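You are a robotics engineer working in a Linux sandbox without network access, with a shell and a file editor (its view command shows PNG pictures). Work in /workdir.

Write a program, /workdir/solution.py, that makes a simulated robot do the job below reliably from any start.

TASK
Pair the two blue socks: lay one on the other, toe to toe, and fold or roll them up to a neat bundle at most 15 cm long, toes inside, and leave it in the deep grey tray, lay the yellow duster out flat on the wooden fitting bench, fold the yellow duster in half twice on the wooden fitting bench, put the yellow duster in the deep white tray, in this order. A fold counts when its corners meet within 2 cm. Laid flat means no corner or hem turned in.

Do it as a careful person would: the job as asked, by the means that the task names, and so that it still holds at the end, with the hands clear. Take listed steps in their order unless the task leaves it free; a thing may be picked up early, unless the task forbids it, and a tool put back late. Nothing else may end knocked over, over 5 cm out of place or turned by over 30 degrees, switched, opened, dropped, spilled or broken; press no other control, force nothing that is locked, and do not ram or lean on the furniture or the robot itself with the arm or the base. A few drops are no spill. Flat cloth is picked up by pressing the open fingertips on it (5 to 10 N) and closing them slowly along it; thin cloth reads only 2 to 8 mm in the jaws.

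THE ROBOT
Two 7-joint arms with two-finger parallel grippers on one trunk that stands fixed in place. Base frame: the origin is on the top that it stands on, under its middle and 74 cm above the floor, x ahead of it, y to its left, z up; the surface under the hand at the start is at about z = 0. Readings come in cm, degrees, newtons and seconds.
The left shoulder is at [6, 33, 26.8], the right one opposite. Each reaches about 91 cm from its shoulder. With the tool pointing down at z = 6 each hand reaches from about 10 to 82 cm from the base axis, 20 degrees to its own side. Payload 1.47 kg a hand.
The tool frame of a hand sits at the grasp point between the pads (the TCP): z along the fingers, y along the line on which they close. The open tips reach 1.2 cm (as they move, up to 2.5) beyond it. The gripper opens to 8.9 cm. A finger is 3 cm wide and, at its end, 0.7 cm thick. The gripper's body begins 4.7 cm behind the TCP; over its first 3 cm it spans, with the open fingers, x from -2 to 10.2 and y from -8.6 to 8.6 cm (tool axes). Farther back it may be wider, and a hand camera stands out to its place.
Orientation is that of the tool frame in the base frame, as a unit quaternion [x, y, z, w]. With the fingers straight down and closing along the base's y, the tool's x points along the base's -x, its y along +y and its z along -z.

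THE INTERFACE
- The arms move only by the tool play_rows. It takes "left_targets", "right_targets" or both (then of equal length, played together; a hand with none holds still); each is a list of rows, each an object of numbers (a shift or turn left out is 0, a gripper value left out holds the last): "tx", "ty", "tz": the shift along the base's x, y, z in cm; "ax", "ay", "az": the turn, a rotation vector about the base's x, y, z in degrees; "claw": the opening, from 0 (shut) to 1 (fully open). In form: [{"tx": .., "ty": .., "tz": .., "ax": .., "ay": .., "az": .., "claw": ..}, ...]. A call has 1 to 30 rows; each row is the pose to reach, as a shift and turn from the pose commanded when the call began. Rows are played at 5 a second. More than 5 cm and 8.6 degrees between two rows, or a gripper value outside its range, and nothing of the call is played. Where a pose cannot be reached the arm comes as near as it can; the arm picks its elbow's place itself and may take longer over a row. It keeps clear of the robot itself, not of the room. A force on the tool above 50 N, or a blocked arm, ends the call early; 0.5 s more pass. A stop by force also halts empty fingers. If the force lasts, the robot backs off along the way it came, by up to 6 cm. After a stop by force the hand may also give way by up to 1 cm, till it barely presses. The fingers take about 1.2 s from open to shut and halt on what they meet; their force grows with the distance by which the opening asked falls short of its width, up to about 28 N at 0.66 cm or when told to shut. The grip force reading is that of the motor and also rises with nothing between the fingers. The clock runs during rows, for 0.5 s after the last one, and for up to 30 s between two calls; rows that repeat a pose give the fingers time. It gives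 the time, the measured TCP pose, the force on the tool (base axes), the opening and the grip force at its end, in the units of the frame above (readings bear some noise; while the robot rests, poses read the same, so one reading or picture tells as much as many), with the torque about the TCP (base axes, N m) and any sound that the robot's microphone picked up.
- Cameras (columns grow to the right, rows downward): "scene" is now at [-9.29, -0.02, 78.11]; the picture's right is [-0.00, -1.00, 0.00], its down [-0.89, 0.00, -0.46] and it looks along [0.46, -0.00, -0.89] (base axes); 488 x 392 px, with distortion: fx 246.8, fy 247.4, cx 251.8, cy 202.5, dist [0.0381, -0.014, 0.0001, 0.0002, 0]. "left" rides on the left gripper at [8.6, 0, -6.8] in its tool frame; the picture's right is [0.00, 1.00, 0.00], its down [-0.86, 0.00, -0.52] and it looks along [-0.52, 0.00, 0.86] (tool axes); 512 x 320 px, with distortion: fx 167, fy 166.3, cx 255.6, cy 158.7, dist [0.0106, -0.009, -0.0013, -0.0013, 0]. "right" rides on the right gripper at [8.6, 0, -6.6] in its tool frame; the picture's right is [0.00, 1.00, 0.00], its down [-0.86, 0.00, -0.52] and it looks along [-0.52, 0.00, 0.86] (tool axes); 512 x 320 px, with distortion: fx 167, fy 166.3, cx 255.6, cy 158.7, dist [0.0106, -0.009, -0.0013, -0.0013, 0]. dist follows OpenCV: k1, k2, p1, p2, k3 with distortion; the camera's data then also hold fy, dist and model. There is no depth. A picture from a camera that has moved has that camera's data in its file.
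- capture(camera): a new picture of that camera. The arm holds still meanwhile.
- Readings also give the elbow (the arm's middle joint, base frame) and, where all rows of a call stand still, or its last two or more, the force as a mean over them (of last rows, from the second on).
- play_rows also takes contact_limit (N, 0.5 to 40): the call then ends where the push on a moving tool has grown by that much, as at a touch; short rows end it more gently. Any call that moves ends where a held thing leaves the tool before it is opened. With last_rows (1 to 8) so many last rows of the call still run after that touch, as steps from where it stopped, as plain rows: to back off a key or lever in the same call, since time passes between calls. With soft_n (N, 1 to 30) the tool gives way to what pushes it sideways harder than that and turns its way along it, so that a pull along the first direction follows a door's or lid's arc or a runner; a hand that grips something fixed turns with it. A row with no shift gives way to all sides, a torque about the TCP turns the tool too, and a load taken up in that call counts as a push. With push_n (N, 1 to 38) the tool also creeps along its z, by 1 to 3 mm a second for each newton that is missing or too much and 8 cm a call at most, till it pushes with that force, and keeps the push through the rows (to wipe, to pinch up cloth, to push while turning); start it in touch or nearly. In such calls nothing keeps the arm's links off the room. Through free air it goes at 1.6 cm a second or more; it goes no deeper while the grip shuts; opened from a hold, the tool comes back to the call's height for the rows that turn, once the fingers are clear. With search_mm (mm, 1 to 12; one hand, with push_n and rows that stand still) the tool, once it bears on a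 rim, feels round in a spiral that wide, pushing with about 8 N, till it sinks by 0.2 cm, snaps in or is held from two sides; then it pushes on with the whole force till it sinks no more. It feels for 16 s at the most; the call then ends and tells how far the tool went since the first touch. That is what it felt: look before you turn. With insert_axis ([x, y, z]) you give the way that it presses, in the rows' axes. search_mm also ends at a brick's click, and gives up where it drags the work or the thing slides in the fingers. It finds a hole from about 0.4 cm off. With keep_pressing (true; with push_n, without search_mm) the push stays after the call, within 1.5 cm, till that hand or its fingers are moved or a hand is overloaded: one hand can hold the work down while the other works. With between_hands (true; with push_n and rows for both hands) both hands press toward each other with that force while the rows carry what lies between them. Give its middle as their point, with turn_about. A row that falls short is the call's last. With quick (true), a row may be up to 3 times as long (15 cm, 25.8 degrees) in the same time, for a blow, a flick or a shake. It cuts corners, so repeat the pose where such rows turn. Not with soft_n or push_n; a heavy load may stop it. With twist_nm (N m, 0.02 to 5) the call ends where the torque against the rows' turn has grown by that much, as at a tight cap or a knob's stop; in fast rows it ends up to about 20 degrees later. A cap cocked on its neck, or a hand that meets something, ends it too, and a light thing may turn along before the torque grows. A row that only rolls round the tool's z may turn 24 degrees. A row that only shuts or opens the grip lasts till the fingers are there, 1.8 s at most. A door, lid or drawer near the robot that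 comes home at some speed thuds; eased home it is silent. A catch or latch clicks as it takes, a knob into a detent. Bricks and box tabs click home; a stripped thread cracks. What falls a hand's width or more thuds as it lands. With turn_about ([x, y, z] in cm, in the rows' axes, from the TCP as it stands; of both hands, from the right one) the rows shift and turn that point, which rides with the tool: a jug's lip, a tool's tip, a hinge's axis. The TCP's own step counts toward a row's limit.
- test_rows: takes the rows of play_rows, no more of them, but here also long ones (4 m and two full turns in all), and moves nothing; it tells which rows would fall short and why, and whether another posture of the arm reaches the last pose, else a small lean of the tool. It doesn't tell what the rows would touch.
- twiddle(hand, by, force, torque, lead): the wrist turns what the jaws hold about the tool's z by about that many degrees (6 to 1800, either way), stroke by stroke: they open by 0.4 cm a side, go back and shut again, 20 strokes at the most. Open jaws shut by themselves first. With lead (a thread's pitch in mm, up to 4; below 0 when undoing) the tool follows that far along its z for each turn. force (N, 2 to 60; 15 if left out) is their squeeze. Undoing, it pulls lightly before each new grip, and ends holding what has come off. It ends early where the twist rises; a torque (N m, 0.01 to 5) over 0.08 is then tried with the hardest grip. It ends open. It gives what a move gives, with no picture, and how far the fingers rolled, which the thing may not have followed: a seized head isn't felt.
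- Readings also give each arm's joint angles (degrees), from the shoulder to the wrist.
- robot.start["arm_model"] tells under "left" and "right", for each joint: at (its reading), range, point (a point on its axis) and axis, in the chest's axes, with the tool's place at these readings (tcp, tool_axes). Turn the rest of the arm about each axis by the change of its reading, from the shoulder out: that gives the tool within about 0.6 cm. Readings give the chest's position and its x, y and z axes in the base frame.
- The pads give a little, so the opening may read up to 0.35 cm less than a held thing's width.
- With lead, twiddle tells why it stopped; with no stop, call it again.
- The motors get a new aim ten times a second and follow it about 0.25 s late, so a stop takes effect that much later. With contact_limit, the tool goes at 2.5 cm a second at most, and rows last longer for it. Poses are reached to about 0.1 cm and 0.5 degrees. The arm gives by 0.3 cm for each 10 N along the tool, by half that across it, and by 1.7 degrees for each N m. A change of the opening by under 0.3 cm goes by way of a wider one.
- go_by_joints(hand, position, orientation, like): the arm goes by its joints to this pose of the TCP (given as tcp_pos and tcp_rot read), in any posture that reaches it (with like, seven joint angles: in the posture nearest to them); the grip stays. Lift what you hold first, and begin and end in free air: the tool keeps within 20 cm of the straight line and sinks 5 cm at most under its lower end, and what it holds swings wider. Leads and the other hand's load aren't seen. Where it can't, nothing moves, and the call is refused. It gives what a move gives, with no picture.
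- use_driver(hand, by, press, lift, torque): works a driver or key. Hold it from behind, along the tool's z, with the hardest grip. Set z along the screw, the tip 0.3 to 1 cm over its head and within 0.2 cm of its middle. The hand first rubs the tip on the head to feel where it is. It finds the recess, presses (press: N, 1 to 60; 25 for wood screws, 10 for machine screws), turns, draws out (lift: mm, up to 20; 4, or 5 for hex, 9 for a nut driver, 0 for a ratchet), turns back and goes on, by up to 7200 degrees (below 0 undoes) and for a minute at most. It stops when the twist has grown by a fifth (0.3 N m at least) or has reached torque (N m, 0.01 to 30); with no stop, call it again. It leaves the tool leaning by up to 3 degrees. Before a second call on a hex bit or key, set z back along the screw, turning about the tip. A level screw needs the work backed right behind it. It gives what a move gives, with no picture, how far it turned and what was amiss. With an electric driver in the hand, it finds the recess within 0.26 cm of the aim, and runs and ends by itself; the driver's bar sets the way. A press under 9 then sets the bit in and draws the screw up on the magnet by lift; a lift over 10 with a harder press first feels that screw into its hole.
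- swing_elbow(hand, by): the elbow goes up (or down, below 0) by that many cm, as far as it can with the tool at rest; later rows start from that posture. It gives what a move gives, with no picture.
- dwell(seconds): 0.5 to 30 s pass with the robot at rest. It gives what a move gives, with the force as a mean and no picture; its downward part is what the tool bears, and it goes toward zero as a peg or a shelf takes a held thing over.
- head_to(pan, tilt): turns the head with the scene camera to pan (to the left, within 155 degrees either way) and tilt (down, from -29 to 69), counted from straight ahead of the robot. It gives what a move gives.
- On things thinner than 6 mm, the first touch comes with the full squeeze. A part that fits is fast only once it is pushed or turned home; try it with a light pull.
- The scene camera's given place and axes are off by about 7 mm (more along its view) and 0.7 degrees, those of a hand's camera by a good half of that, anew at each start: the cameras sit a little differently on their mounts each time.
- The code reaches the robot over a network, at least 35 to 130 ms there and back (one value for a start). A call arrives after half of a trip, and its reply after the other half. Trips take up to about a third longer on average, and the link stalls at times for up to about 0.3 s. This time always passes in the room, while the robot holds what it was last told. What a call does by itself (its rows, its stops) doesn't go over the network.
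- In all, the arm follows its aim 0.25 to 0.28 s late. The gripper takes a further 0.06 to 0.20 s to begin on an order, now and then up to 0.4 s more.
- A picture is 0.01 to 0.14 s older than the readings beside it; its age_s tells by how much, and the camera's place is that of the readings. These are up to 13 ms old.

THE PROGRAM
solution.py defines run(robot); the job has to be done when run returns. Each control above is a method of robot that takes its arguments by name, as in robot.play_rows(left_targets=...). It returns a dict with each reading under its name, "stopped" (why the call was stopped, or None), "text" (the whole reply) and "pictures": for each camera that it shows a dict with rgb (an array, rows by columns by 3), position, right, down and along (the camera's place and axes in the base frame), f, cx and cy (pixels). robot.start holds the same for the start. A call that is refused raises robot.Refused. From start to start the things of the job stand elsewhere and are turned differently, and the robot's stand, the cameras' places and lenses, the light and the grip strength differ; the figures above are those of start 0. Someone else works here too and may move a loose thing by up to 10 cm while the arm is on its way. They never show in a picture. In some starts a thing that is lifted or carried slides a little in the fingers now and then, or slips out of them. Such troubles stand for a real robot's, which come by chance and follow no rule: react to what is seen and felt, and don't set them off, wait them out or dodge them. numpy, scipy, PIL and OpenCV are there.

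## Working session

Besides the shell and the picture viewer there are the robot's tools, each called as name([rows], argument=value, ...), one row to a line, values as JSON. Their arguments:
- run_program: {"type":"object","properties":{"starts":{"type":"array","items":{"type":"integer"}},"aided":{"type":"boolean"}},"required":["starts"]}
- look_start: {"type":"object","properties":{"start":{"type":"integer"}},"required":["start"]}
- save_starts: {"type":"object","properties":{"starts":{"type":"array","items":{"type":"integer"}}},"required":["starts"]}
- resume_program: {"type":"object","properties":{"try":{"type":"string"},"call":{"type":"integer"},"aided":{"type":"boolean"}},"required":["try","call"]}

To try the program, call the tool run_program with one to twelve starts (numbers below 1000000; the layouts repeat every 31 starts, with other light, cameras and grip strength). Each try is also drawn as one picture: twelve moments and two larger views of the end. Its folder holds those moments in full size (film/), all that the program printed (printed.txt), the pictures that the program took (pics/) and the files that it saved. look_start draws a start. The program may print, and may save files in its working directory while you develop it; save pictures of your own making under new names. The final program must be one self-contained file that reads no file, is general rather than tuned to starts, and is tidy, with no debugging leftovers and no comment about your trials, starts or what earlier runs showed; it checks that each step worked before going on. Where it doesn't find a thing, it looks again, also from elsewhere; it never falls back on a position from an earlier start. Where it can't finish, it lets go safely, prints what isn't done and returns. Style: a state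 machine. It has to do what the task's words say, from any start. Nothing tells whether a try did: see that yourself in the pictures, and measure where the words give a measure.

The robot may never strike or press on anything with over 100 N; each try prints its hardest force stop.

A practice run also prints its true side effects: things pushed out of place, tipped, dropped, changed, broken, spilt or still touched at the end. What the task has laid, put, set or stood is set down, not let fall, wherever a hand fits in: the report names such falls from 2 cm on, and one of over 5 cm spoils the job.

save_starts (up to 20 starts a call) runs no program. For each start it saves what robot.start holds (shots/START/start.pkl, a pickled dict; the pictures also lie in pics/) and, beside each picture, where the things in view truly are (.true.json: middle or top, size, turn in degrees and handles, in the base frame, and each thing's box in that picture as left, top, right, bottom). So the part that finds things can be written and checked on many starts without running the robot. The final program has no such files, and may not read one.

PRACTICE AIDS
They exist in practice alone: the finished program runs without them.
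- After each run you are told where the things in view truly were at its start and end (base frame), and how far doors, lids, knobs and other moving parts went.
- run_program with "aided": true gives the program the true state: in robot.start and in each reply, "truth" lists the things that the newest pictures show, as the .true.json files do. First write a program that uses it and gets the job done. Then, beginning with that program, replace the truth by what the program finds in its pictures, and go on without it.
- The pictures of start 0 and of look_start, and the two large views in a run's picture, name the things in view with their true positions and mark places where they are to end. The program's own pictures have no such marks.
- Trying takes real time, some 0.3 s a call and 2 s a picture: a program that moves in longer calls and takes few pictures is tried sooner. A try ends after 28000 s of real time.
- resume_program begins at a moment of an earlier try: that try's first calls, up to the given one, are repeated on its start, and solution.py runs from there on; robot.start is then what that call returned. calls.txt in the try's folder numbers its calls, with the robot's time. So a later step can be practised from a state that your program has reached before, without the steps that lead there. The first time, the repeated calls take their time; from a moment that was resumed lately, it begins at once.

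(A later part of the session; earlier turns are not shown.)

```bash
cd /workdir; cat src/d_plans.py
```

```text
# --------------------------------------------------------------------------------------------
# Plans for the duster
# --------------------------------------------------------------------------------------------

SIDE = 30.0                 # room to allow for the laid-out duster
RUN_UP = 5.0                # how far its hem is dragged when it is laid
HANG = 30.0                 # height at which it is held up
CRUMPLED = 330.0            # while it covers less than this, its outline tells little
CORNER_JAWS = 4.0           # opening for a pinch at a corner
SIDE_IN = 1.2               # how far from the hem beside it a corner is pinched
SKEW = 1.25                 # by which the first fold is laid askew, since the outer layer needs more length in the second
SPRING_BACK = 0.7           # by which the first fold falls short when its crease runs along the duster's longer side
TWIST = 0.35                # by which the hand on the side that it is laid toward goes further, and the other less far
SWERVE = {True: np.array([0.0, -0.05]), False: np.array([0.1, 0.6])}    # aim of the second fold, onward and toward the hems,
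                                                                        # by whether its crease runs along the longer side
SCOOP_ROOM = 5.2            # how far a hem has to be from a tray to be taken
RIM_ROOM = 0.5              # how far the gripper is to stay from a tray's walls


@dataclass
class Flap:
    """How layers of cloth are taken by their edge and let go again."""
    bite: float             # from the edge to the finger that presses on them
    top: float              # the most that they may stand over the bench
    press: float            # how far they are pressed down
    thickness: float        # in the shut jaws
    short: float = 0.0      # how far short of the edge's place the jaws stop
    height: float = 2.0     # of the fingertips when they let go
    lean: float = 0.0       # of the fingers then, back toward the crease
    jaws: float = 4.0       # the opening that lets go
    sink: float = 0.3       # by which the finger outside them is lower than the place where they were felt
    overhang: float = 0.5   # how far outside them it starts
    askew: float = 0.0      # the angle between the way that the jaws close and the cloth's sides

    @property
    def opening(self):
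        return self.bite + self.overhang

    def hanging(self, length):
        """How far something of a length hangs down from the jaws."""
        return length - self.bite + 1.0

    def grip(self, hand, edge, inward, side):
        return unwound(hand, Pose(edge + inward * (self.bite - self.overhang) / 2, 0.0, heading(inward) + side))


FLAT = Flap(bite=4.5, top=1.0, press=0.3, thickness=0.6, short=4.25, height=1.8, jaws=4.5, overhang=0.8)
HALVED = Flap(bite=6.5, top=1.5, press=0.45, thickness=1.1, short=6.95, height=2.4, overhang=1.3)
QUARTERED = Flap(bite=7.0, top=3.6, press=0.4, thickness=1.4, height=2.4, jaws=6.0, sink=0.2, overhang=0.9, askew=45.0)
TOES = Flap(bite=4.0, top=1.8, press=0.3, thickness=0.6, short=4.0, height=2.0, lean=30.0)
HEELS = Flap(bite=5.5, top=3.0, press=0.35, thickness=1.0, short=3.5, height=3.0, lean=20.0, sink=0.35)
BUNDLE = Flap(bite=8.0, top=4.0, press=0.5, thickness=1.8, height=2.2, sink=0.5)


def corner_grip(corner, toward, turn_side):
    """The pinch at a corner that closes across the hem which leads most nearly toward a heading."""
    hem = max((turned(corner.inward, a) for a in (-45, 45)), key=lambda leg: leg @ toward)
    close = np.sqrt(2) * corner.inward - hem
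    return Pose(corner.xy + close * (CORNER_JAWS / 2 - 0.5) + hem * SIDE_IN, 0.0, heading(hem * turn_side))


def path_score(room, hand, grip, path):
    """How well one arm can pinch and then follow a path: zero at best."""
    return 3 * min(room.margin(hand, grip, alone=True) - 1.0, 0.0) + room.ease_of({hand: grip}, {hand: path})


def upright_margin(room, hand, xy, axis):
    """The margin for pinching at points with the camera one way or the other along an axis."""
    return np.max([room.margin(hand, unwound(hand, Pose(xy, 0.0, heading(axis * side)))) for side in (-1, 1)], axis=0)


def carry_margin(room, hand, xy, z, axis):
    """The same for carrying, where the hand may lean at a small cost."""
    leans = [room.leaning(hand, unwound(hand, Pose(xy, z, heading(axis * side)))) for side in (-1, 1)]
    return np.max([np.minimum(margin, 1.0) - norm(lean) / 60 for lean, margin in leans], axis=0)


def pair_score(room, stages):
    """How well both arms can take the poses of a two-handed move. The first poses are pinches."""
    scores = []
    for number, poses in enumerate(stages):
        if number == 0:
            scores += [3 * np.minimum(room.margin(hand, pose), 1.0) - 3 for hand, pose in poses.items()]
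        else:
            leans = {hand: room.leaning(hand, pose) for hand, pose in poses.items()}
            scores += [3 * np.minimum(margin, 0.0) - norm(lean) / 30 for lean, margin in leans.values()]
            poses = {hand: replace(pose, lean=leans[hand][0]) for hand, pose in poses.items()}
        scores.append(np.minimum(room.apart(poses) - 3.0, 0.0))
    return np.min(np.broadcast_arrays(*scores), axis=0)


class Sites:
    """Places where both hands can lay the duster out and fold it, with a score for each."""

    def __init__(self, room, keep=500):
        x, y, angle = (v.ravel() for v in np.meshgrid(np.arange(10.0, 75.0, 2.0), np.arange(-45.0, 60.0, 2.0), np.arange(0.0, 360.0, 7.5)))
        centre, ahead = np.stack([x, y], -1), unit(angle)
        across = left_of(ahead) * np.sign(ahead[:, :1])
        use = (across[:, 1] > 0.45) & (room.free(centre) > SIDE / 2)
        centre, ahead, across = centre[use], ahead[use], across[use]
        rim = [(a, b) for a in np.linspace(-SIDE / 2 - RUN_UP / 2, SIDE / 2, 7) for b in np.linspace(-SIDE / 2, SIDE / 2, 7)]
        clear = np.min([room.free(centre + ahead * a + across * b) for a, b in rim], axis=0)
        use = clear > 1.0
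        centre, ahead, across, clear = centre[use], ahead[use], across[use], clear[use]

        def both(margin, along, *z):
            return np.min([margin(room, hand, centre + ahead * along + across * SIGN[hand] * (SIDE / 2 - SIDE_IN), *z, across)
                           for hand in HANDS], axis=0)

        def scoop_room(end):
            first, second = ([room.off_trays(centre + (ahead * along + across * side) * SIDE / 2) for side in (-aside, aside)]
                             for along, aside in ((end, 0.9), (-end / 2, 1.0)))
            return np.minimum(np.min(first, axis=0), np.max(second, axis=0)) - SCOOP_ROOM

        pinch = [both(upright_margin, end * (SIDE / 2 - 1.5)) for end in (1, -1)]
        reach = [both(carry_margin, end * (SIDE / 2 - 2.0), 1.0) for end in (1, -1)]
        lay = np.minimum(both(carry_margin, -SIDE / 2 - RUN_UP, HANG), reach[0])
        fold = np.maximum(np.min([pinch[0], reach[1], scoop_room(1)], axis=0), np.min([pinch[1], reach[0], scoop_room(-1)], axis=0))
        score = (3 * lay + 3 * np.minimum(fold, 1.0) + np.clip(pinch, -3.0, 2.5).sum(axis=0) / 2
                 + 0.7 * np.minimum(clear, 6.0) + 2 * across[:, 1])
        best = np.concatenate([np.nonzero(way)[0][np.argsort(-score[way])[:keep // 2]] for way in (ahead[:, 0] > 0, ahead[:, 0] <= 0)])
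        self.centre, self.ahead, self.across = centre[best], ahead[best], across[best]
        self.score = score[best] - score.max(initial=-np.inf)


@dataclass
class Spread:
    """How to take the duster by two corners and lay it out."""
    grips: dict
    turns: dict
    centre: np.ndarray
    ahead: np.ndarray
    across: np.ndarray
    height: float = HANG    # at which it is carried there

    def held(self, along, z, gap):
        return {hand: Pose(self.centre + self.ahead * along + self.across * SIGN[hand] * gap / 2, z, self.turns[hand]) for hand in HANDS}

    def hanging(self, gap):
        return self.held(-SIDE / 2 - RUN_UP, HANG, gap)

    def carry(self, grips):
        """The paths from the pinches to where the duster hangs."""
        hem = grips["left"].xy - grips["right"].xy
        gap, swing = norm(hem) - 1.0, wrap(heading(self.across) - heading(hem))
        hang, paths = self.hanging(gap), {hand: [] for hand in HANDS}
        for share, z in ((0.0, 3.0), (0.4, min(self.height, HANG - 5.0)), (0.7, self.height), (1.0, self.height), (1.0, HANG)):
            poses = {hand: grips[hand].toward(hang[hand], share) for hand in HANDS}
            middle = (poses["left"].xy + poses["right"].xy) / 2
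            for hand in HANDS:
                paths[hand].append(Pose(middle + unit(heading(hem) + share * swing) * SIGN[hand] * gap / 2, z, poses[hand].turn))
        return paths

    def lay(self, gap):
        """The paths that trail the hanging duster onto the bench."""
        start, end = -SIDE / 2 - RUN_UP, SIDE / 2 - 1.5
        steps = ((start + 3.0, HANG - 4.5), (end - 17.0, 17.0), (end - 3.0, 3.5), (end, 0.9))
        return {hand: [self.held(along, z, gap)[hand] for along, z in steps] for hand in HANDS}

    def ease(self, room):
        carry, lay, taut = self.carry(self.grips), self.lay(SIDE - 3.0), self.hanging(SIDE - 1.0)
        return room.ease_of(self.grips, {hand: [*carry[hand], taut[hand], *lay[hand]] for hand in HANDS}) - (HANG - self.height) / 10


def spreads(room, sites, corners, body, trust):
    """The most promising ways to lay the duster out by the corner for each hand, each as its rough score, the
    part of it that does not depend on the arms' reach, and the plan. body is the side on which most of it lies."""
    hem = direction(corners["left"].xy - corners["right"].xy)
    swing = wrap(heading(sites.across) - heading(hem))
    flipped = body * cross(sites.across, sites.ahead) > 0
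    for sides in ((-1, -1), (1, -1), (1, 1), (-1, 1)):
        grips = {hand: unwound(hand, corner_grip(corners[hand], -SIGN[hand] * hem, side)) for hand, side in zip(HANDS, sides)}
        pinch = pair_score(room, [grips])
        if pinch < -4 or min(room.off_rims(grip, CORNER_JAWS) for grip in grips.values()) < 0:
            continue
        turns = {hand: wrap(heading(sites.across), grips[hand].turn + swing, 180.0) for hand in HANDS}
        ways = Spread(grips, turns, sites.centre, sites.ahead, sites.across)
        hang = ways.hanging(norm(grips["left"].xy - grips["right"].xy) - 1.0)
        halfway = {hand: replace(grips[hand].toward(hang[hand], 0.4), z=CLEAR) for hand in HANDS}
        merit = pinch + sites.score + trust - 4.0 * flipped - np.abs(swing) / 90 - norm(hang["left"].xy - grips["left"].xy) / 60
        score = merit + 2 * pair_score(room, [grips, halfway, hang, ways.held(SIDE / 2 - 1.5, 1.0, SIDE - 2 * SIDE_IN)])
        for i in np.argsort(-score)[:4]:
            yield score[i], merit[i], Spread(grips, {hand: turns[hand][i] for hand in HANDS}, sites.centre[i], sites.ahead[i], sites.across[i])


def plan_spread(room, sites, shape, corners, doubtful):
    """The best way to lay the duster out by two corners; None if there is none. At best they are two of its own
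    that share a hem, but one of its own with any other opens it further. Corners near the doubtful points have been tried."""
    ways = []
    for left, right in permutations(corners, 2):
        hem, qualities = left.xy - right.xy, (left.quality(), right.quality())
        body = np.sign(cross(hem, shape.centre - left.xy))
        beyond = np.max(-body * cross(direction(hem), shape.outline - left.xy))
        fit = min(qualities) > 0.2 or max(qualities) > 0.4 and shape.area > CRUMPLED
        if fit and 19 < norm(hem) < 33 and direction(hem)[1] > 0.1 and beyond < 7.0:
            runs = (left.legs[1], right.legs[0]) if body < 0 else (left.legs[0], right.legs[1])
            trust = (8 * np.prod(qualities) + 3 * max(qualities) + 3 * min(min(runs) / norm(hem), 1.0) - max(beyond - 2.0, 0.0)
                     - 2 * sum(norm(corner.xy - xy) < 4.0 for corner in (left, right) for xy in doubtful))
            ways += spreads(room, sites, {"left": left, "right": right}, body, trust)
    plans = []
    for _, merit, plan in sorted(ways, key=lambda way: -way[0])[:8]:
        for height in (HANG, 22.0, 15.0):
            ease = replace(plan, height=height).ease(room)
            if ease > -3.5 and merit > -9.0:
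                plans.append((merit + 2 * ease, replace(plan, height=height)))
                break
    return best(plans)[1] if plans else None


def fold_path(grip, goal, end_height, end_lean=0.0):
    """The arc along which a pinched hem is carried over to a goal."""
    way = goal - grip.xy
    return [Pose(grip.xy + way * share, max(rise * norm(way), end_height + lift), grip.turn,
                 grip.lean * (1 - share) - direction(way) * end_lean * share)
            for share, rise, lift in ((0.03, 0.0, 1.5), (0.25, 0.28, 0.0), (0.5, 0.38, 0.0), (0.75, 0.28, 0.0), (0.95, 0.0, 2.0), (1.0, 0.0, 0.0))]


@dataclass
class Halving:
    """How both hands carry a hem over, and which way the second fold is to go after that."""
    over: np.ndarray
    second: np.ndarray
    grips: dict
    goals: dict
    targets: dict           # the corners on which the hem is to land
    half: Box


def plan_halving(room, corners):
    """The best way to make the first fold, with its score, which includes the second fold and the way to the tray."""
    plans, scores = [], tray_scores(room, room.trays["white"], QUARTERED, np.full(2, SIDE * 2 / 3))
    scores = {way: score - max(scores.values()) for way, score in scores.items()}
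    for i, order in product(range(4), (1, -1)):
        sources = dict(zip(HANDS, (corners[i].xy, corners[(i + 1) % 4].xy)[::order]))
        targets = dict(zip(HANDS, (corners[i - 1].xy, corners[(i + 2) % 4].xy)[::order]))
        hem, way = sources["left"] - sources["right"], sum(targets[hand] - sources[hand] for hand in HANDS) / 2
        over, inside = direction(way), {hand: -SIGN[hand] * direction(hem) * SIDE_IN for hand in HANDS}
        if direction(hem)[1] < 0.2:
            continue
        half = Box(sum(targets.values()) / 2 - way / 4, heading(hem), np.array([norm(hem), norm(way) / 2]))
        onward, second = best((plan_flap(room, HALVED, half.centre - along / 2, direction(along), half.centre + along / 2)[0]
                               + plan_stow(room, QUARTERED, half.centre + along / 2 + way / 4, -direction(along + way), scores)[0] / 2,
                               direction(along)) for along in (hem, -hem))
        short = FLAT.short - SPRING_BACK * (norm(hem) > norm(way))
        goals = {hand: targets[hand] + inside[hand] - over * (short + TWIST * np.sign(inside[hand] @ second)) + second * SKEW for hand in HANDS}
        for sides in product((-90, 90), repeat=2):
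            grips = {hand: FLAT.grip(hand, sources[hand] + inside[hand], over, side) for hand, side in zip(HANDS, sides)}
            paths = {hand: fold_path(grips[hand], goals[hand], FLAT.height) for hand in HANDS}
            rims = min(room.off_rims(grip, FLAT.opening) for grip in grips.values())
            score = pair_score(room, [grips] + [{hand: paths[hand][k] for hand in HANDS} for k in (2, -1)])
            plans.append((score + onward + 10 * min(rims - RIM_ROOM, 0.0), Halving(over, second, grips, goals, targets, half)))
    return best(plans)


def plan_flap(room, flap, edge, inward, place):
    """The best way to carry an edge over to a place: its score, the hand, the grip and the goal."""
    plans, goal = [], place - direction(place - edge) * flap.short
    for hand, side in product(HANDS, (-90, 90)):
        grip = flap.grip(hand, edge, inward, side)
        rims = room.off_rims(replace(grip, lean=inward * 8.0), flap.opening)
        score = path_score(room, hand, grip, fold_path(grip, goal, flap.height, flap.lean)) + 10 * min(rims - RIM_ROOM, 0.0)
        plans.append((score - abs(grip.roll(hand)) / 300, hand, grip, goal))
    return best(plans)


def plan_drag(room, corner):
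    """The best way to pull the duster along by a corner, so that it opens and comes to lie where
    both hands reach it: its score, the hand, the pinch and the pose at which the pull ends."""
    ends = Grid((40.0, 10.0), 48.0, 4.0).points.reshape(-1, 2)
    ends = ends[(room.free(ends) > 5.0) & (norm(ends - corner.xy) > 20.0)]
    length, way = norm(ends - corner.xy), direction(ends - corner.xy)
    leftward = way[:, 1:] > 0
    tails = (ends - 24.0 * way + aside * left_of(way) for aside in (-14.0, 0.0, 14.0))
    reach = np.mean([np.min([upright_margin(room, "left", np.where(leftward, ends, tail), way),
                             upright_margin(room, "right", np.where(leftward, tail, ends), way), np.full(len(ends), 3.0)], axis=0)
                     for tail in tails], axis=0)
    lying = np.min([room.free(ends - way * back) - width for back, width in ((0, 6), (8, 10), (16, 14), (24, 14))], axis=0)
    passing = np.min([room.off_obstacles(ends - way * length[:, None] * share) for share in np.linspace(0, 0.8, 9)], axis=0)
    score = (1.5 * reach + 0.6 * np.minimum(lying, 0.0) + 0.3 * np.minimum(passing - 12.0, 0.0)
             - 1.5 * (way @ corner.inward) + 2 * np.abs(way[:, 1]) - np.abs(length - 38.0) / 12)
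    plans = []
    for hand in HANDS:
        for leg, side in ((45, 1), (45, -1), (-45, 1), (-45, -1)):
            grip = unwound(hand, corner_grip(corner, turned(corner.inward, leg), side))
            end = Pose(ends, 1.0, grip.turn + wrap(heading(-way) - heading(corner.inward)))
            margins = [room.leaning(hand, replace(end, z=z), alone=True)[1] for z in (1.0, CLEAR)]
            total = score + 8 * (min(room.margin(hand, grip, alone=True), room.off_rims(grip, CORNER_JAWS), 0.5) + np.minimum(np.min(margins, axis=0), 0.5))
            plans.append((total.max() - abs(grip.roll(hand)) / 300, hand, grip, end.at(total.argmax())))
    return best(plans)


# --------------------------------------------------------------------------------------------
# Plans for the socks and the trays
# --------------------------------------------------------------------------------------------

TOE_GRIP = (3.9, 2.7)       # back from the toe and toward the sole: the sock hangs straight from there
TOE_JAWS = 3.0
TOE_SHRINK = 0.6            # by which the pinch leaves a toe shorter
TOES_SHORT = 6.0            # how far short of the cuffs the toes are laid
TOES_ASIDE = 2.0            # and how far toward the heels' side


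def hanging_path(grip, rise, place, lay):
    """Peels a sock off the bench along one heading, and lays it down along another with its held end at a place."""
    up = [(1, 4, 5), (9, 12, 15), (22, 25, 30), (32, 37, 45)]
    down = [(35, 37, 45), (35, 35.5, 45), (20, 21.5, 35), (7, 8.5, 25), (0, 1.2, 20)]
    return [Pose(start.xy + unit(way) * along, z, start.turn, unit(way) * lean)
            for start, way, steps in ((grip, rise, up), (place, lay, down)) for along, z, lean in steps]


@dataclass
class Stack:
    """How one hand lays the upper sock on the lower."""
    hand: str
    grip: Pose
    upper: Sock
    lower: Sock

    def path(self, grip):
        upper, lower = self.upper, self.lower
        place = Pose(lower.on_foot(*TOE_GRIP) + lower.foot * TOE_SHRINK, 0.0, grip.turn + wrap(heading(lower.chord) - heading(upper.chord)))
        return hanging_path(grip, heading(upper.chord), place, heading(lower.chord))

    def cramped(self, room):
        """The socks whose toes lie too near a tray, each with the hand's lean there and the other sock."""
        ends = ((self.lower, 20.0, self.upper), (self.upper, 0.0, self.lower))
        return [(sock, lean, other) for sock, lean, other in ends if toe_room(room, sock, lean) < RIM_ROOM]


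def plan_stack(room, socks):
    """The best way to lay one sock on the other."""
    plans = []
    for hand, side, (upper, lower) in product(HANDS, (-90, 90), (socks, socks[::-1])):
        plan = Stack(hand, unwound(hand, Pose(upper.on_foot(*TOE_GRIP), 0.0, heading(upper.chord) + side)), upper, lower)
        score = path_score(room, hand, plan.grip, plan.path(plan.grip)) + min(room.free(lower.shape.outline).min(), 6.0) / 2
        plans.append((score - abs(plan.grip.roll(hand)) / 300, plan))
    return best(plans)[1]


def plan_lay_out(room, end, inward, sock):
    """The best way to take a sock by an end and lay it out where it lay before: the hand, the pinch and the path."""
    plans = []
    for hand, side in product(HANDS, (-90, 90)):
        grip = unwound(hand, Pose(end + inward * 2.5, 0.0, heading(inward) + side))
        place = Pose(sock.on_foot(*TOE_GRIP), 0.0, grip.turn + wrap(heading(sock.chord) - heading(inward)))
        path = hanging_path(grip, heading(inward), place, heading(sock.chord))
        plans.append((path_score(room, hand, grip, path) + 10 * min(room.off_rims(grip, TOE_JAWS), 0.0), hand, grip, path))
    return best(plans)[1:]


def toe_room(room, sock, lean, shift=np.zeros(2)):
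    """How far the gripper is from the trays when it holds a sock's toe on the bench."""
    return room.off_rims(Pose(sock.on_foot(*TOE_GRIP) + shift, 0.0, heading(sock.chord) + 90, sock.chord * lean), TOE_JAWS)


def plan_draw(room, sock, lean, other):
    """The best way to draw a sock along by its cuff till its toe has room: the hand, the pinch and the shift."""
    shifts = (np.arange(2.0, 12.0)[:, None, None] * unit(heading(sock.chord) + np.arange(-30.0, 31.0, 5.0))).reshape(-1, 2)
    outlines = sock.shape.outline[::5] + shifts[:, None]
    score = (5 * np.minimum(toe_room(room, sock, lean, shifts - 0.5 * direction(shifts)), RIM_ROOM + 0.2) - norm(shifts) / 5
             + np.minimum(room.free(outlines).min(axis=1), 0.5) - np.abs(cross(sock.chord, shifts)) / 3
             + 2 * np.minimum(other.shape.distance(outlines).min(axis=1), 0.8))
    plans = []
    for hand in HANDS:
        xy = sock.cuff - sock.leg * 2.5
        grip = room.within_reach(hand, Pose(xy, 0.0, heading(xy - SHOULDER[hand][:2])))
        total = score + 3 * np.minimum(room.leaning(hand, grip.shifted(shifts, 1.0), alone=True)[1], 0.0) + path_score(room, hand, grip, [grip])
        plans.append((total.max(), hand, grip, shifts[total.argmax()]))
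    return best(plans)[1:]


def lay_path(place, inward, hanging):
    """Lowers what hangs from the jaws and draws it back, so that it comes to lie along inward from a place in a tray."""
    steps = ((hanging - 1.2, max(hanging + 2.5, 10.0)), (hanging - 1.2, hanging + 1.1), (max(hanging - 4.8, 0.4 * hanging), hanging - 0.8))
    return [*(replace(place, xy=place.xy + inward * ahead, z=z) for ahead, z in steps), place]


def plan_place(room, hand, tray, flap, size, side):
    """The best way to lay something that is held by an edge square in a tray: its score, the pose at which it
    is let go, and the way that it lies from there. size is its extent from that edge on, and across that."""
    slack = np.maximum((TRAY_SIDE - size * np.cos(np.radians(flap.askew))) / 2 - 1.5, 0.0)
    along, across, angle, tilt = (v.ravel() for v in np.meshgrid(*(np.linspace(-1, 1, 5) * most for most in slack),
                                                                 tray.angle + flap.askew + np.arange(4) * 90.0, np.arange(-20.0, 21.0, 5.0)))
    inward, turn = unit(angle), angle + side
    xy = tray.centre + inward * (along + flap.bite - (size[0] + flap.thickness) / 2)[:, None] + left_of(inward) * across[:, None]
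    poses = unwound(hand, Pose(xy, flap.height, turn, unit(turn) * tilt[:, None]))
    *way_in, _ = lay_path(poses, inward, flap.hanging(size[0]))
    margin = np.min([room.margin(hand, pose, alone=True) for pose in (*way_in, poses, replace(poses, z=CLEAR))], axis=0)
    rims = room.off_rims(poses.shifted(-inward * (flap.jaws - flap.thickness) / 2), flap.jaws)
    score = (3 * np.minimum(margin - 0.5, 0.0) + 5 * np.minimum(rims - RIM_ROOM, 0.0) - np.abs(tilt) / 10 - np.hypot(along + 0.8, across) / 3
             - np.abs(poses.roll(hand)) / 300)
    return score.max(), poses.at(score.argmax()), inward[score.argmax()]


def tray_scores(room, tray, flap, size):
    """How well each hand, with its camera to either side, can lay something in a tray."""
    return {(hand, side): plan_place(room, hand, tray, flap, size, side)[0] for hand, side in product(HANDS, (-90, 90))}


def plan_stow(room, flap, edge, inward, scores):
    """The best way to take something by an edge to the tray that has these scores: its score, the hand, the grip and the camera's side."""
    plans = []
    for (hand, side), score in scores.items():
        grip = flap.grip(hand, edge, inward, side)
        rims = room.off_rims(replace(grip, lean=inward * 12.0), flap.opening)
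        score += path_score(room, hand, grip, [grip.shifted(up=CLEAR)]) + 10 * min(rims - RIM_ROOM, 0.0)
        plans.append((score - abs(grip.roll(hand)) / 300, hand, grip, side))
    return best(plans)


def plan_rest(room, hand, near, z):
    """The pose at a height over the clear place near a point on which a hand can best set cloth down."""
    xy = Grid(near, 60.0, 3.0).points.reshape(-1, 2)
    poses = Pose(xy, 1.0, heading(xy - SHOULDER[hand][:2]))
    margin = np.minimum(room.margin(hand, poses, alone=True), room.leaning(hand, replace(poses, z=z), alone=True)[1])
    return replace(poses.at(np.argmax(np.minimum(room.free(xy), 14.0) + 5 * np.minimum(margin, 0.5) - norm(xy - near) / 10)), z=z)
```

```bash
cd /workdir; cat dev/e26.py; cat dev/plan.txt; cat dev/rr.sh dev/lg.sh; cat dev/t_dec.py; cat dev/build.sh; cat dev/hooks.py
```

```text
CAP=560; PEEK[0]=False
def set_order(J,c):
    u=J.folds[1]; s=(c[:,:2]-c[:,:2].mean(0))@u>0; to,fr=[sorted([i for i in range(4) if s[i]==k],key=lambda i:c[i,2]) for k in(True,False)]
    J.order=[to[0],to[1],fr[1],fr[0]]
def main(r):
    Q=eval(open('/workdir/dev/plan.txt').read()).get(START,{}); setvar(Q); C1=[None]
    def survey(J):
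        R,b=known_room(); J.room=J.arms.room=R; J.places['duster']=b; J.arms.travel({})
        if len(R.trays)<2: J.find_trays()
        J.find_tray=lambda n:R.trays[n]
        return J.inspect_duster
    if Q.get('DUSTER'): Job.survey=survey
    def accept(J,shape): log('R WOULD RESTART',shape.box.size,round(shape.area)); return shape.area<2.6*J.halving.half.size.prod()/2**len(J.folds)
    if not Q.get('RESTART'): Job.accept=accept
    def force(J,nxt):
        if nxt==J.fold_in_quarter: C1[0]=true_corners(r)
        if len(J.folds)==2 and LAST[0] in('fold_in_quarter','stow_duster'):
            keep=J.folds
            if LAST[0]=='fold_in_quarter': set_order(J,C1[0])
            report(J,r,LAST[0][:4]+' '+('S' if 2*J.halving.half.size[1]>J.halving.half.size[0] else 'L'),False); J.folds=keep
        return None if r.t>CAP else nxt
    FORCE[0]=force; real_run(r)
{}
#!/bin/bash
# rr.sh RUN: result lines of each start
cd /workdir; for d in runs/$1_start*; do s=${d##*start}; echo "--- $s L$((s%31)) $(grep -o ' t[0-9][0-9.]* ' $d/log.txt | tail -1) $(grep '^== ' $d/log.txt | grep -vE 'inspect|look|tray' | sed 's/== //; s/_duster//; s/fold_in_//; s/_socks/S/' | tr '\n' ' ')"; grep -E "^(R |SETBACK|\w*Error|NOIRON|${2:-XXX})" $d/log.txt | cut -c1-170; done
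#!/bin/bash
# lg.sh START [run]: compact log of the newest run of that start
d=$(ls -d /workdir/runs/${2:-*}_start$1 | tail -1)
sed -E 's/stopped in row//; s/; the c[a-z ]*  r/ r/; s/np.float64//g; s/array//g; s/([0-9]\.[0-9][0-9])[0-9]+/\1/g; s/play_rows/P/; s/the force on the tool changed by as much as was asked[^[]* ([lr]) \[/touch \1 [/' $d/log.txt | cut -c1-${W:-220}
import re,glob,json,numpy as np,sys
np.set_printoptions(precision=1,suppress=True,linewidth=200,sign=' ',floatmode='fixed')
rows=[]
for f in sorted(sum([glob.glob(f'/workdir/runs/{r}_start*/log.txt') for r in sys.argv[1:]],[])):
    L=open(f).read(); i=L.find('== fold_in_quarter')
    if i<0: continue
    j=L.find('== inspect_duster2',i); A,B=L[i:j],L[j:]
    if 'SETBACK' in A or j<0: continue
    c0=np.array(json.loads(re.findall(r'T yell (\[\[.*?\]\])',A)[-1])); c1=np.array(json.loads(re.findall(r'T yell (\[\[.*?\]\])',B)[0]))
    P=[(np.array(json.loads(p)),np.array(json.loads(F)),float(w)) for p,F,w in re.findall(r'play_rows.*? [lr] (\[[^]]*\]) F(\[[^]]*\]) w(\S+)',A)]
    k=[n for n,p in enumerate(P) if p[2]<1.6][0]; pick,rel,down,touch=P[k],P[k+1],P[k-1],P[k-2]
    mv=np.linalg.norm((c1-c0)[:,:2],axis=1); st,go=np.argsort(mv)[:2],np.argsort(mv)[2:]
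    u=(c0[st].mean(0)-c0[go].mean(0))[:2]; u/=np.linalg.norm(u); v=np.array([-u[1],u[0]]); v*=np.sign(v@(c0[0,:2]-pick[0][:2])); Bm=np.array([u,v]).T
    L1,L2=st[np.argsort(c0[st,2])]; L4,L3=go[np.argsort(c0[go,2])]; q=lambda p:p[:2]@Bm
    m=np.linalg.norm(c1[:,None,:2]-c1[:,:2],axis=-1).max()
    r=np.r_[q(c1[L1]-c0[L1]),q(c1[L2]-c0[L2])[0],q(c0[L2]-c0[L1]),q(c0[L3]-c0[L4]),q(pick[0]-c0[L4]),q(c0[L1]-rel[0]),q(c1[L3]-rel[0]),q(c1[L4]-rel[0]),c0[L2,2],c0[L3,2],touch[0][2],down[1][2],pick[2],rel[2],rel[1][2],m]; rows.append(r)
    print(f[14:17],f[23:26],r)
R=np.array(rows); print('dL1u v dL2u | sk1 u v | sk2 u v | pick u v | tgt u v | L3 u v | L4 u v | z2 z3 touch F w w Frel m'); np.set_printoptions(precision=2); print(R.mean(0)); print(R.std(0))
for k,n in((11,'L3u'),(13,'L4u'),(12,'L3v'),(14,'L4v')): print(n,np.corrcoef(R.T)[k])
#!/bin/bash
cd /workdir; cat src/[a-z]_*.py "$@" > solution.py; python -m py_compile solution.py && wc -l solution.py

import traceback, json
LAST=['']; FORCE=[None]; PEEK=[True]
STAGE={'stack_socks':1,'fold_toes':2,'fold_heels':3,'stow_socks':4,'fold_in_half':1,'fold_in_quarter':2,'stow_duster':3}
def hook(name):
    f=getattr(Job,name)
    def g(J):
        if name.startswith('inspect'): note(f'{name}{STAGE.get(LAST[0],0) if (name[8:]=="socks")==("sock" in LAST[0] or LAST[0] in("fold_toes","fold_heels")) else 0}')
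        else: note(name); LAST[0]=name
        t=time.process_time()
        try: nxt=f(J)
        except Exception as e:
            log('SETBACK',e)
            if not isinstance(e,Setback): log(traceback.format_exc())
            raise
        log('CPU %.1f'%(time.process_time()-t))
        if name=='survey' and 'truth' in J.arms.robot.start:
            R=known_room()[0]; log('ROOM',J.room.wall_offsets-R.wall_offsets,[(k,round(float(norm(t.centre-R.trays[k].centre)),1)) for k,t in J.room.trays.items() if k in R.trays])
        if name=='inspect_duster' and J.spread and nxt==J.spread_duster: log('SPREAD',J.spread.centre,heading(J.spread.ahead),J.spread.height)
        if name.startswith('inspect') and FORCE[0]: nxt=FORCE[0](J,nxt)
        return nxt
    g.__name__=name; setattr(Job,name,g)
for _n in [*ATTEMPTS,'inspect_socks','inspect_duster']: hook(_n)
_find=Job.find
def find(J,name):
    S=_find(J,name)
    if name=='duster' and J.folds: log('AX',(S[0].box.centre.round(1).tolist(),round(float(S[0].box.angle),1),round(float(heading(J.folds[-1])),1),round(float(heading(J.folds[0])),1),*J.halving.half.size.round(1).tolist()))
    log('SEEN',[(round(s.area),s.box.size.round(1).tolist(),round(float(norm(s.outline[::3,None]-s.outline[::3]).max()),1)) for s in S]); return S
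Job.find=find
_ft=Job.find_tray
def find_tray(J,name):
    old=NOTE[0]; NOTE[0]='tray'
    try: t=_ft(J,name)
    finally: NOTE[0]=old
    log('TRAY',name,t.centre.round(1),t.angle); return t
Job.find_tray=find_tray
_scoop,_open=Arms.scoop,Arms.open_from
def peek(): return PEEK[0] and any(k in NOTE[0] for k in('stow_duster','quarter','test'))
def scoop(A,grips,*a):
    _scoop(A,grips,*a); log('HELD',*[A.width(h) for h in grips])
    if peek(): A.picture(next(iter(grips)))
def open_from(A,hand,*a):
    if peek(): A.picture(hand)
    _open(A,hand,*a)
    if peek(): A.picture(hand)
Arms.scoop,Arms.open_from=scoop,open_from
def setvar(v):
    log('VAR',v)
    for k,x in v.items():
        if isinstance(x,dict) and not isinstance(globals().get(k),dict): globals()[k].__dict__.update(x)
        else: globals()[k]=x
def known_room():
    o=json.load(open('/workdir/dev/rooms.json'))[str(START%31)]; B=lambda b:Box(V(*b[0]),b[1],V(*b[2]))
    R=Room(B(o['bench'])); R.trays={k:B(t) for k,t in o['trays'].items()}; return R,Box(V(*o['duster']),0.,V(24,24))
def true_corners(r): return V(*[t for t in r.truth if 'duster' in t['name']][0]['own_corners'])
```

```bash
cd /workdir; grep -ln "8\.8" dev/*.py | xargs ls -lt | head; cat dev/lab.py | head -60; python dev/t_dec.py 040
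```

```text
-rw-r--r-- 1 agent agent 116009 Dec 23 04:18 dev/clean_041.py
-rw-r--r-- 1 agent agent   3514 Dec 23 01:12 dev/e25.py
-rw-r--r-- 1 agent agent   3373 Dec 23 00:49 dev/e24.py
-rw-r--r-- 1 agent agent   2547 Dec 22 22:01 dev/e20.py
-rw-r--r-- 1 agent agent   2088 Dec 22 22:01 dev/lab.py
-rw-r--r-- 1 agent agent   7630 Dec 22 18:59 dev/e19.py
-rw-r--r-- 1 agent agent   4415 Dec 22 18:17 dev/e18.py
-rw-r--r-- 1 agent agent   2792 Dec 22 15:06 dev/drive.py
-rw-r--r-- 1 agent agent   3959 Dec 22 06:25 dev/calib_fit.py
-rw-r--r-- 1 agent agent   1987 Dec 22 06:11 dev/e6.py
def look(J,tag='look'):
    note(tag); J.shapes=J.find('duster'); return J.shapes[0]
def frame(J):
    sh=J.shapes[0]; v,u=(unit(wrap(sh.box.angle,heading(f),90.)) for f in J.folds); J.folds=[v,u]; return u,v
def report(J,r,tag,fresh=True):
    if fresh: look(J)
    u,v=frame(J); c=true_corners(r)
    if not hasattr(J,'order'):
        i=c[:,2].argmin(); s=1 if c[(i+1)%4,2]<c[i-1,2] else -1; J.order=[(i+s*k)%4 for k in range(4)]
    c=c[J.order]; e=c[1:,:2]-c[0,:2]; f=lambda a:','.join('%.1f'%x for x in a); top=[t for t in r.truth if 'duster' in t['name']][0]['top_z']
    m=norm(c[:,None,:2]-c[:,:2]).max()
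    log('R',tag,'m%.1f'%m,'u',f(e@u),'v',f(e@v),'z',f(c[:,2]),'top',top,'size',f(J.shapes[0].extent(u)),'area',round(J.shapes[0].area)); return m
def one_hand(J,xy,turns,opening,leans=(np.zeros(2),),z=0.):
    opts=[]
    for h,t,l in product(HANDS,turns,leans):
        g=unwound(h,Pose(xy,z,t,l)); opts.append((min(J.room.margin(h,g,alone=True),1)+3*min(J.room.off_rims(g,opening),0.2)-norm(l)/100-abs(g.roll(h))/500-norm(J.arms.pose(h).xy-xy)/200-abs(J.arms.pose(h).turn-g.turn)/600,h,g))
    return best(opts)[1:]
def mid(J,r,way,off=(0,0),jaws=8.8,press=0.6,back=0.3,shut=0.,pace=0.9,wide=None,pics=True):
    A=J.arms; u,v=frame(J); sh=J.shapes[0]; d=direction(u*way[0]+v*way[1]); note('mid')
    h,g=one_hand(J,sh.box.centre+u*off[0]+v*off[1],[heading(d)+90,heading(d)-90],jaws); A.travel({h:g},{h:jaws}); z=A.touch({h:g},2.6)[h]; p=replace(g,z=max(z-press,0.03))
    ws=[jaws,*np.linspace(jaws,shut,2+int(jaws/pace)),shut,shut]; A.run_jaws({h:[p]*len(ws)},ws); F=A.force(h)[2]; w=A.width(h); A.picture(h)
    A.glide({h:[p.shifted(up=2),p.shifted(up=12)]},1.5); A.picture(h); c=true_corners(r); w2=A.width(h)
    A.glide({h:[p.shifted(d*3,12),p.shifted(up=12)]},3.)
    z2=A.touch({h:g},3.5)[h]; A.picture(h); A.set_jaws({h:replace(g,z=z2-back)},wide or jaws); A.picture(h); A.glide({h:[replace(g,z=4.),replace(g,z=11.)]},2.)
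    log('MID z%.2f F%.0f w%.2f>%.2f z2 %.2f hang'%(z,F,w,w2,z2),c[J.order,2]); return report(J,r,f'mid{way}{off} j{jaws} p{press} b{back}')
040 591 [-0.1  0.0 -0.1  1.4 -0.0  1.3  0.5  5.2 -7.9  5.0  8.1  6.4  8.5  5.9  8.3  1.4  1.5  2.3  6.9  0.9  0.9  3.9  1.5]
040 592 [ 0.1  0.0  0.2  1.0 -0.2  0.5 -0.9  5.1 -7.8  5.5  7.8  7.3  7.3  5.9  8.5  0.6  1.7  2.3  4.8  1.1  0.8  4.8  1.8]
040 599 [ 0.0  0.0 -0.0  1.2  0.2  1.2  0.8  5.3 -7.7  5.5  8.3  7.2  8.1  5.5  7.7  1.7  1.6  2.4  5.0  0.8  0.8  3.1  1.7]
040 601 [ 0.1 -0.0  0.1  1.0 -0.1  1.6  0.2  5.4 -7.8  5.4  8.1  7.1  7.9  5.7  7.8  0.9  1.6  2.3  5.6  0.8  0.8  2.0  1.6]
040 602 [ 0.0  0.1  0.5  0.9 -2.7  0.7 -6.8  4.6 -8.6  4.6  8.2  6.3  9.3  5.8  8.2  4.1  1.8  2.3  6.4  1.2  1.0  2.4  1.9]
040 606 [ 0.1  0.1 -0.0  0.7  0.6  1.3  0.3  5.0 -7.7  5.8  7.7  7.4  7.3  5.5  7.5  1.3  1.7  2.3  8.0  0.8  0.8  1.1  1.9]
040 607 [-0.2 -0.1 -0.2  0.7  0.1  1.3 -0.2  5.3 -8.6  5.6  8.3  7.5  7.7  6.2  7.6  2.1  1.9  2.4  6.3  1.0  1.0  2.1  2.2]
040 610 [ 0.1 -0.0  0.1  1.0  0.2  1.5  0.3  5.1 -7.9  5.2  8.0  5.5  8.4  5.3  7.7  1.1  2.0  2.3  6.2  1.5  1.4  0.2  1.1]
040 612 [-0.1  0.2 -0.1  1.2 -0.1  1.1  0.5  5.4 -7.9  5.1  8.3  7.5  8.2  5.4  8.2  1.7  1.5  2.3  7.1  0.8  0.8  2.8  2.4]
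040 617 [-0.0  0.1  0.0  1.5  0.0  1.4  1.3  5.2 -6.8  4.9  8.3  6.3  8.2  4.6  7.0  1.4  0.3  2.3  6.5  0.9  0.8  1.6  2.3]
040 619 [-0.2 -0.1 -0.2  1.4  0.4  1.1  1.0  5.0 -7.0  5.3  7.8  6.5  7.5  6.1  6.5  0.9  1.2  2.3  7.6  0.9  0.8  1.8  1.7]
dL1u v dL2u | sk1 u v | sk2 u v | pick u v | tgt u v | L3 u v | L4 u v | z2 z3 touch F w w Frel m
[-0.02  0.03  0.03  1.10 -0.14  1.18 -0.26  5.15 -7.80  5.27  8.08  6.81  8.04  5.62  7.73  1.56  1.53  2.33  6.40  0.99  0.90  2.35  1.84]
[ 0.11  0.08  0.19  0.27  0.83  0.30  2.14  0.19  0.52  0.31  0.23  0.62  0.55  0.41  0.57  0.90  0.44  0.02  0.95  0.20  0.16  1.22  0.35]
L3u [-0.13  0.01 -0.28 -0.41  0.24 -0.23  0.14  0.40 -0.20  0.64 -0.05  1.00 -0.59  0.32  0.21 -0.11  0.16  0.63 -0.09 -0.59 -0.71  0.42  0.56]
L4u [-0.44 -0.58 -0.10 -0.33 -0.14 -0.38 -0.29 -0.18 -0.51  0.25 -0.27  0.32 -0.21  1.00  0.17  0.13  0.59  0.24 -0.02  0.07 -0.04  0.37 -0.15]
L3v [ 0.04  0.39  0.54  0.20 -0.74  0.02 -0.59 -0.41 -0.34 -0.88  0.56 -0.59  1.00 -0.21  0.31  0.72  0.02 -0.09 -0.04  0.29  0.42 -0.07 -0.12]
L4v [ 0.39  0.28  0.47 -0.33 -0.40 -0.36 -0.42  0.05 -0.67 -0.13  0.12  0.21  0.31  0.17  1.00  0.23  0.54  0.33 -0.43  0.19  0.09  0.58 -0.07]
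```

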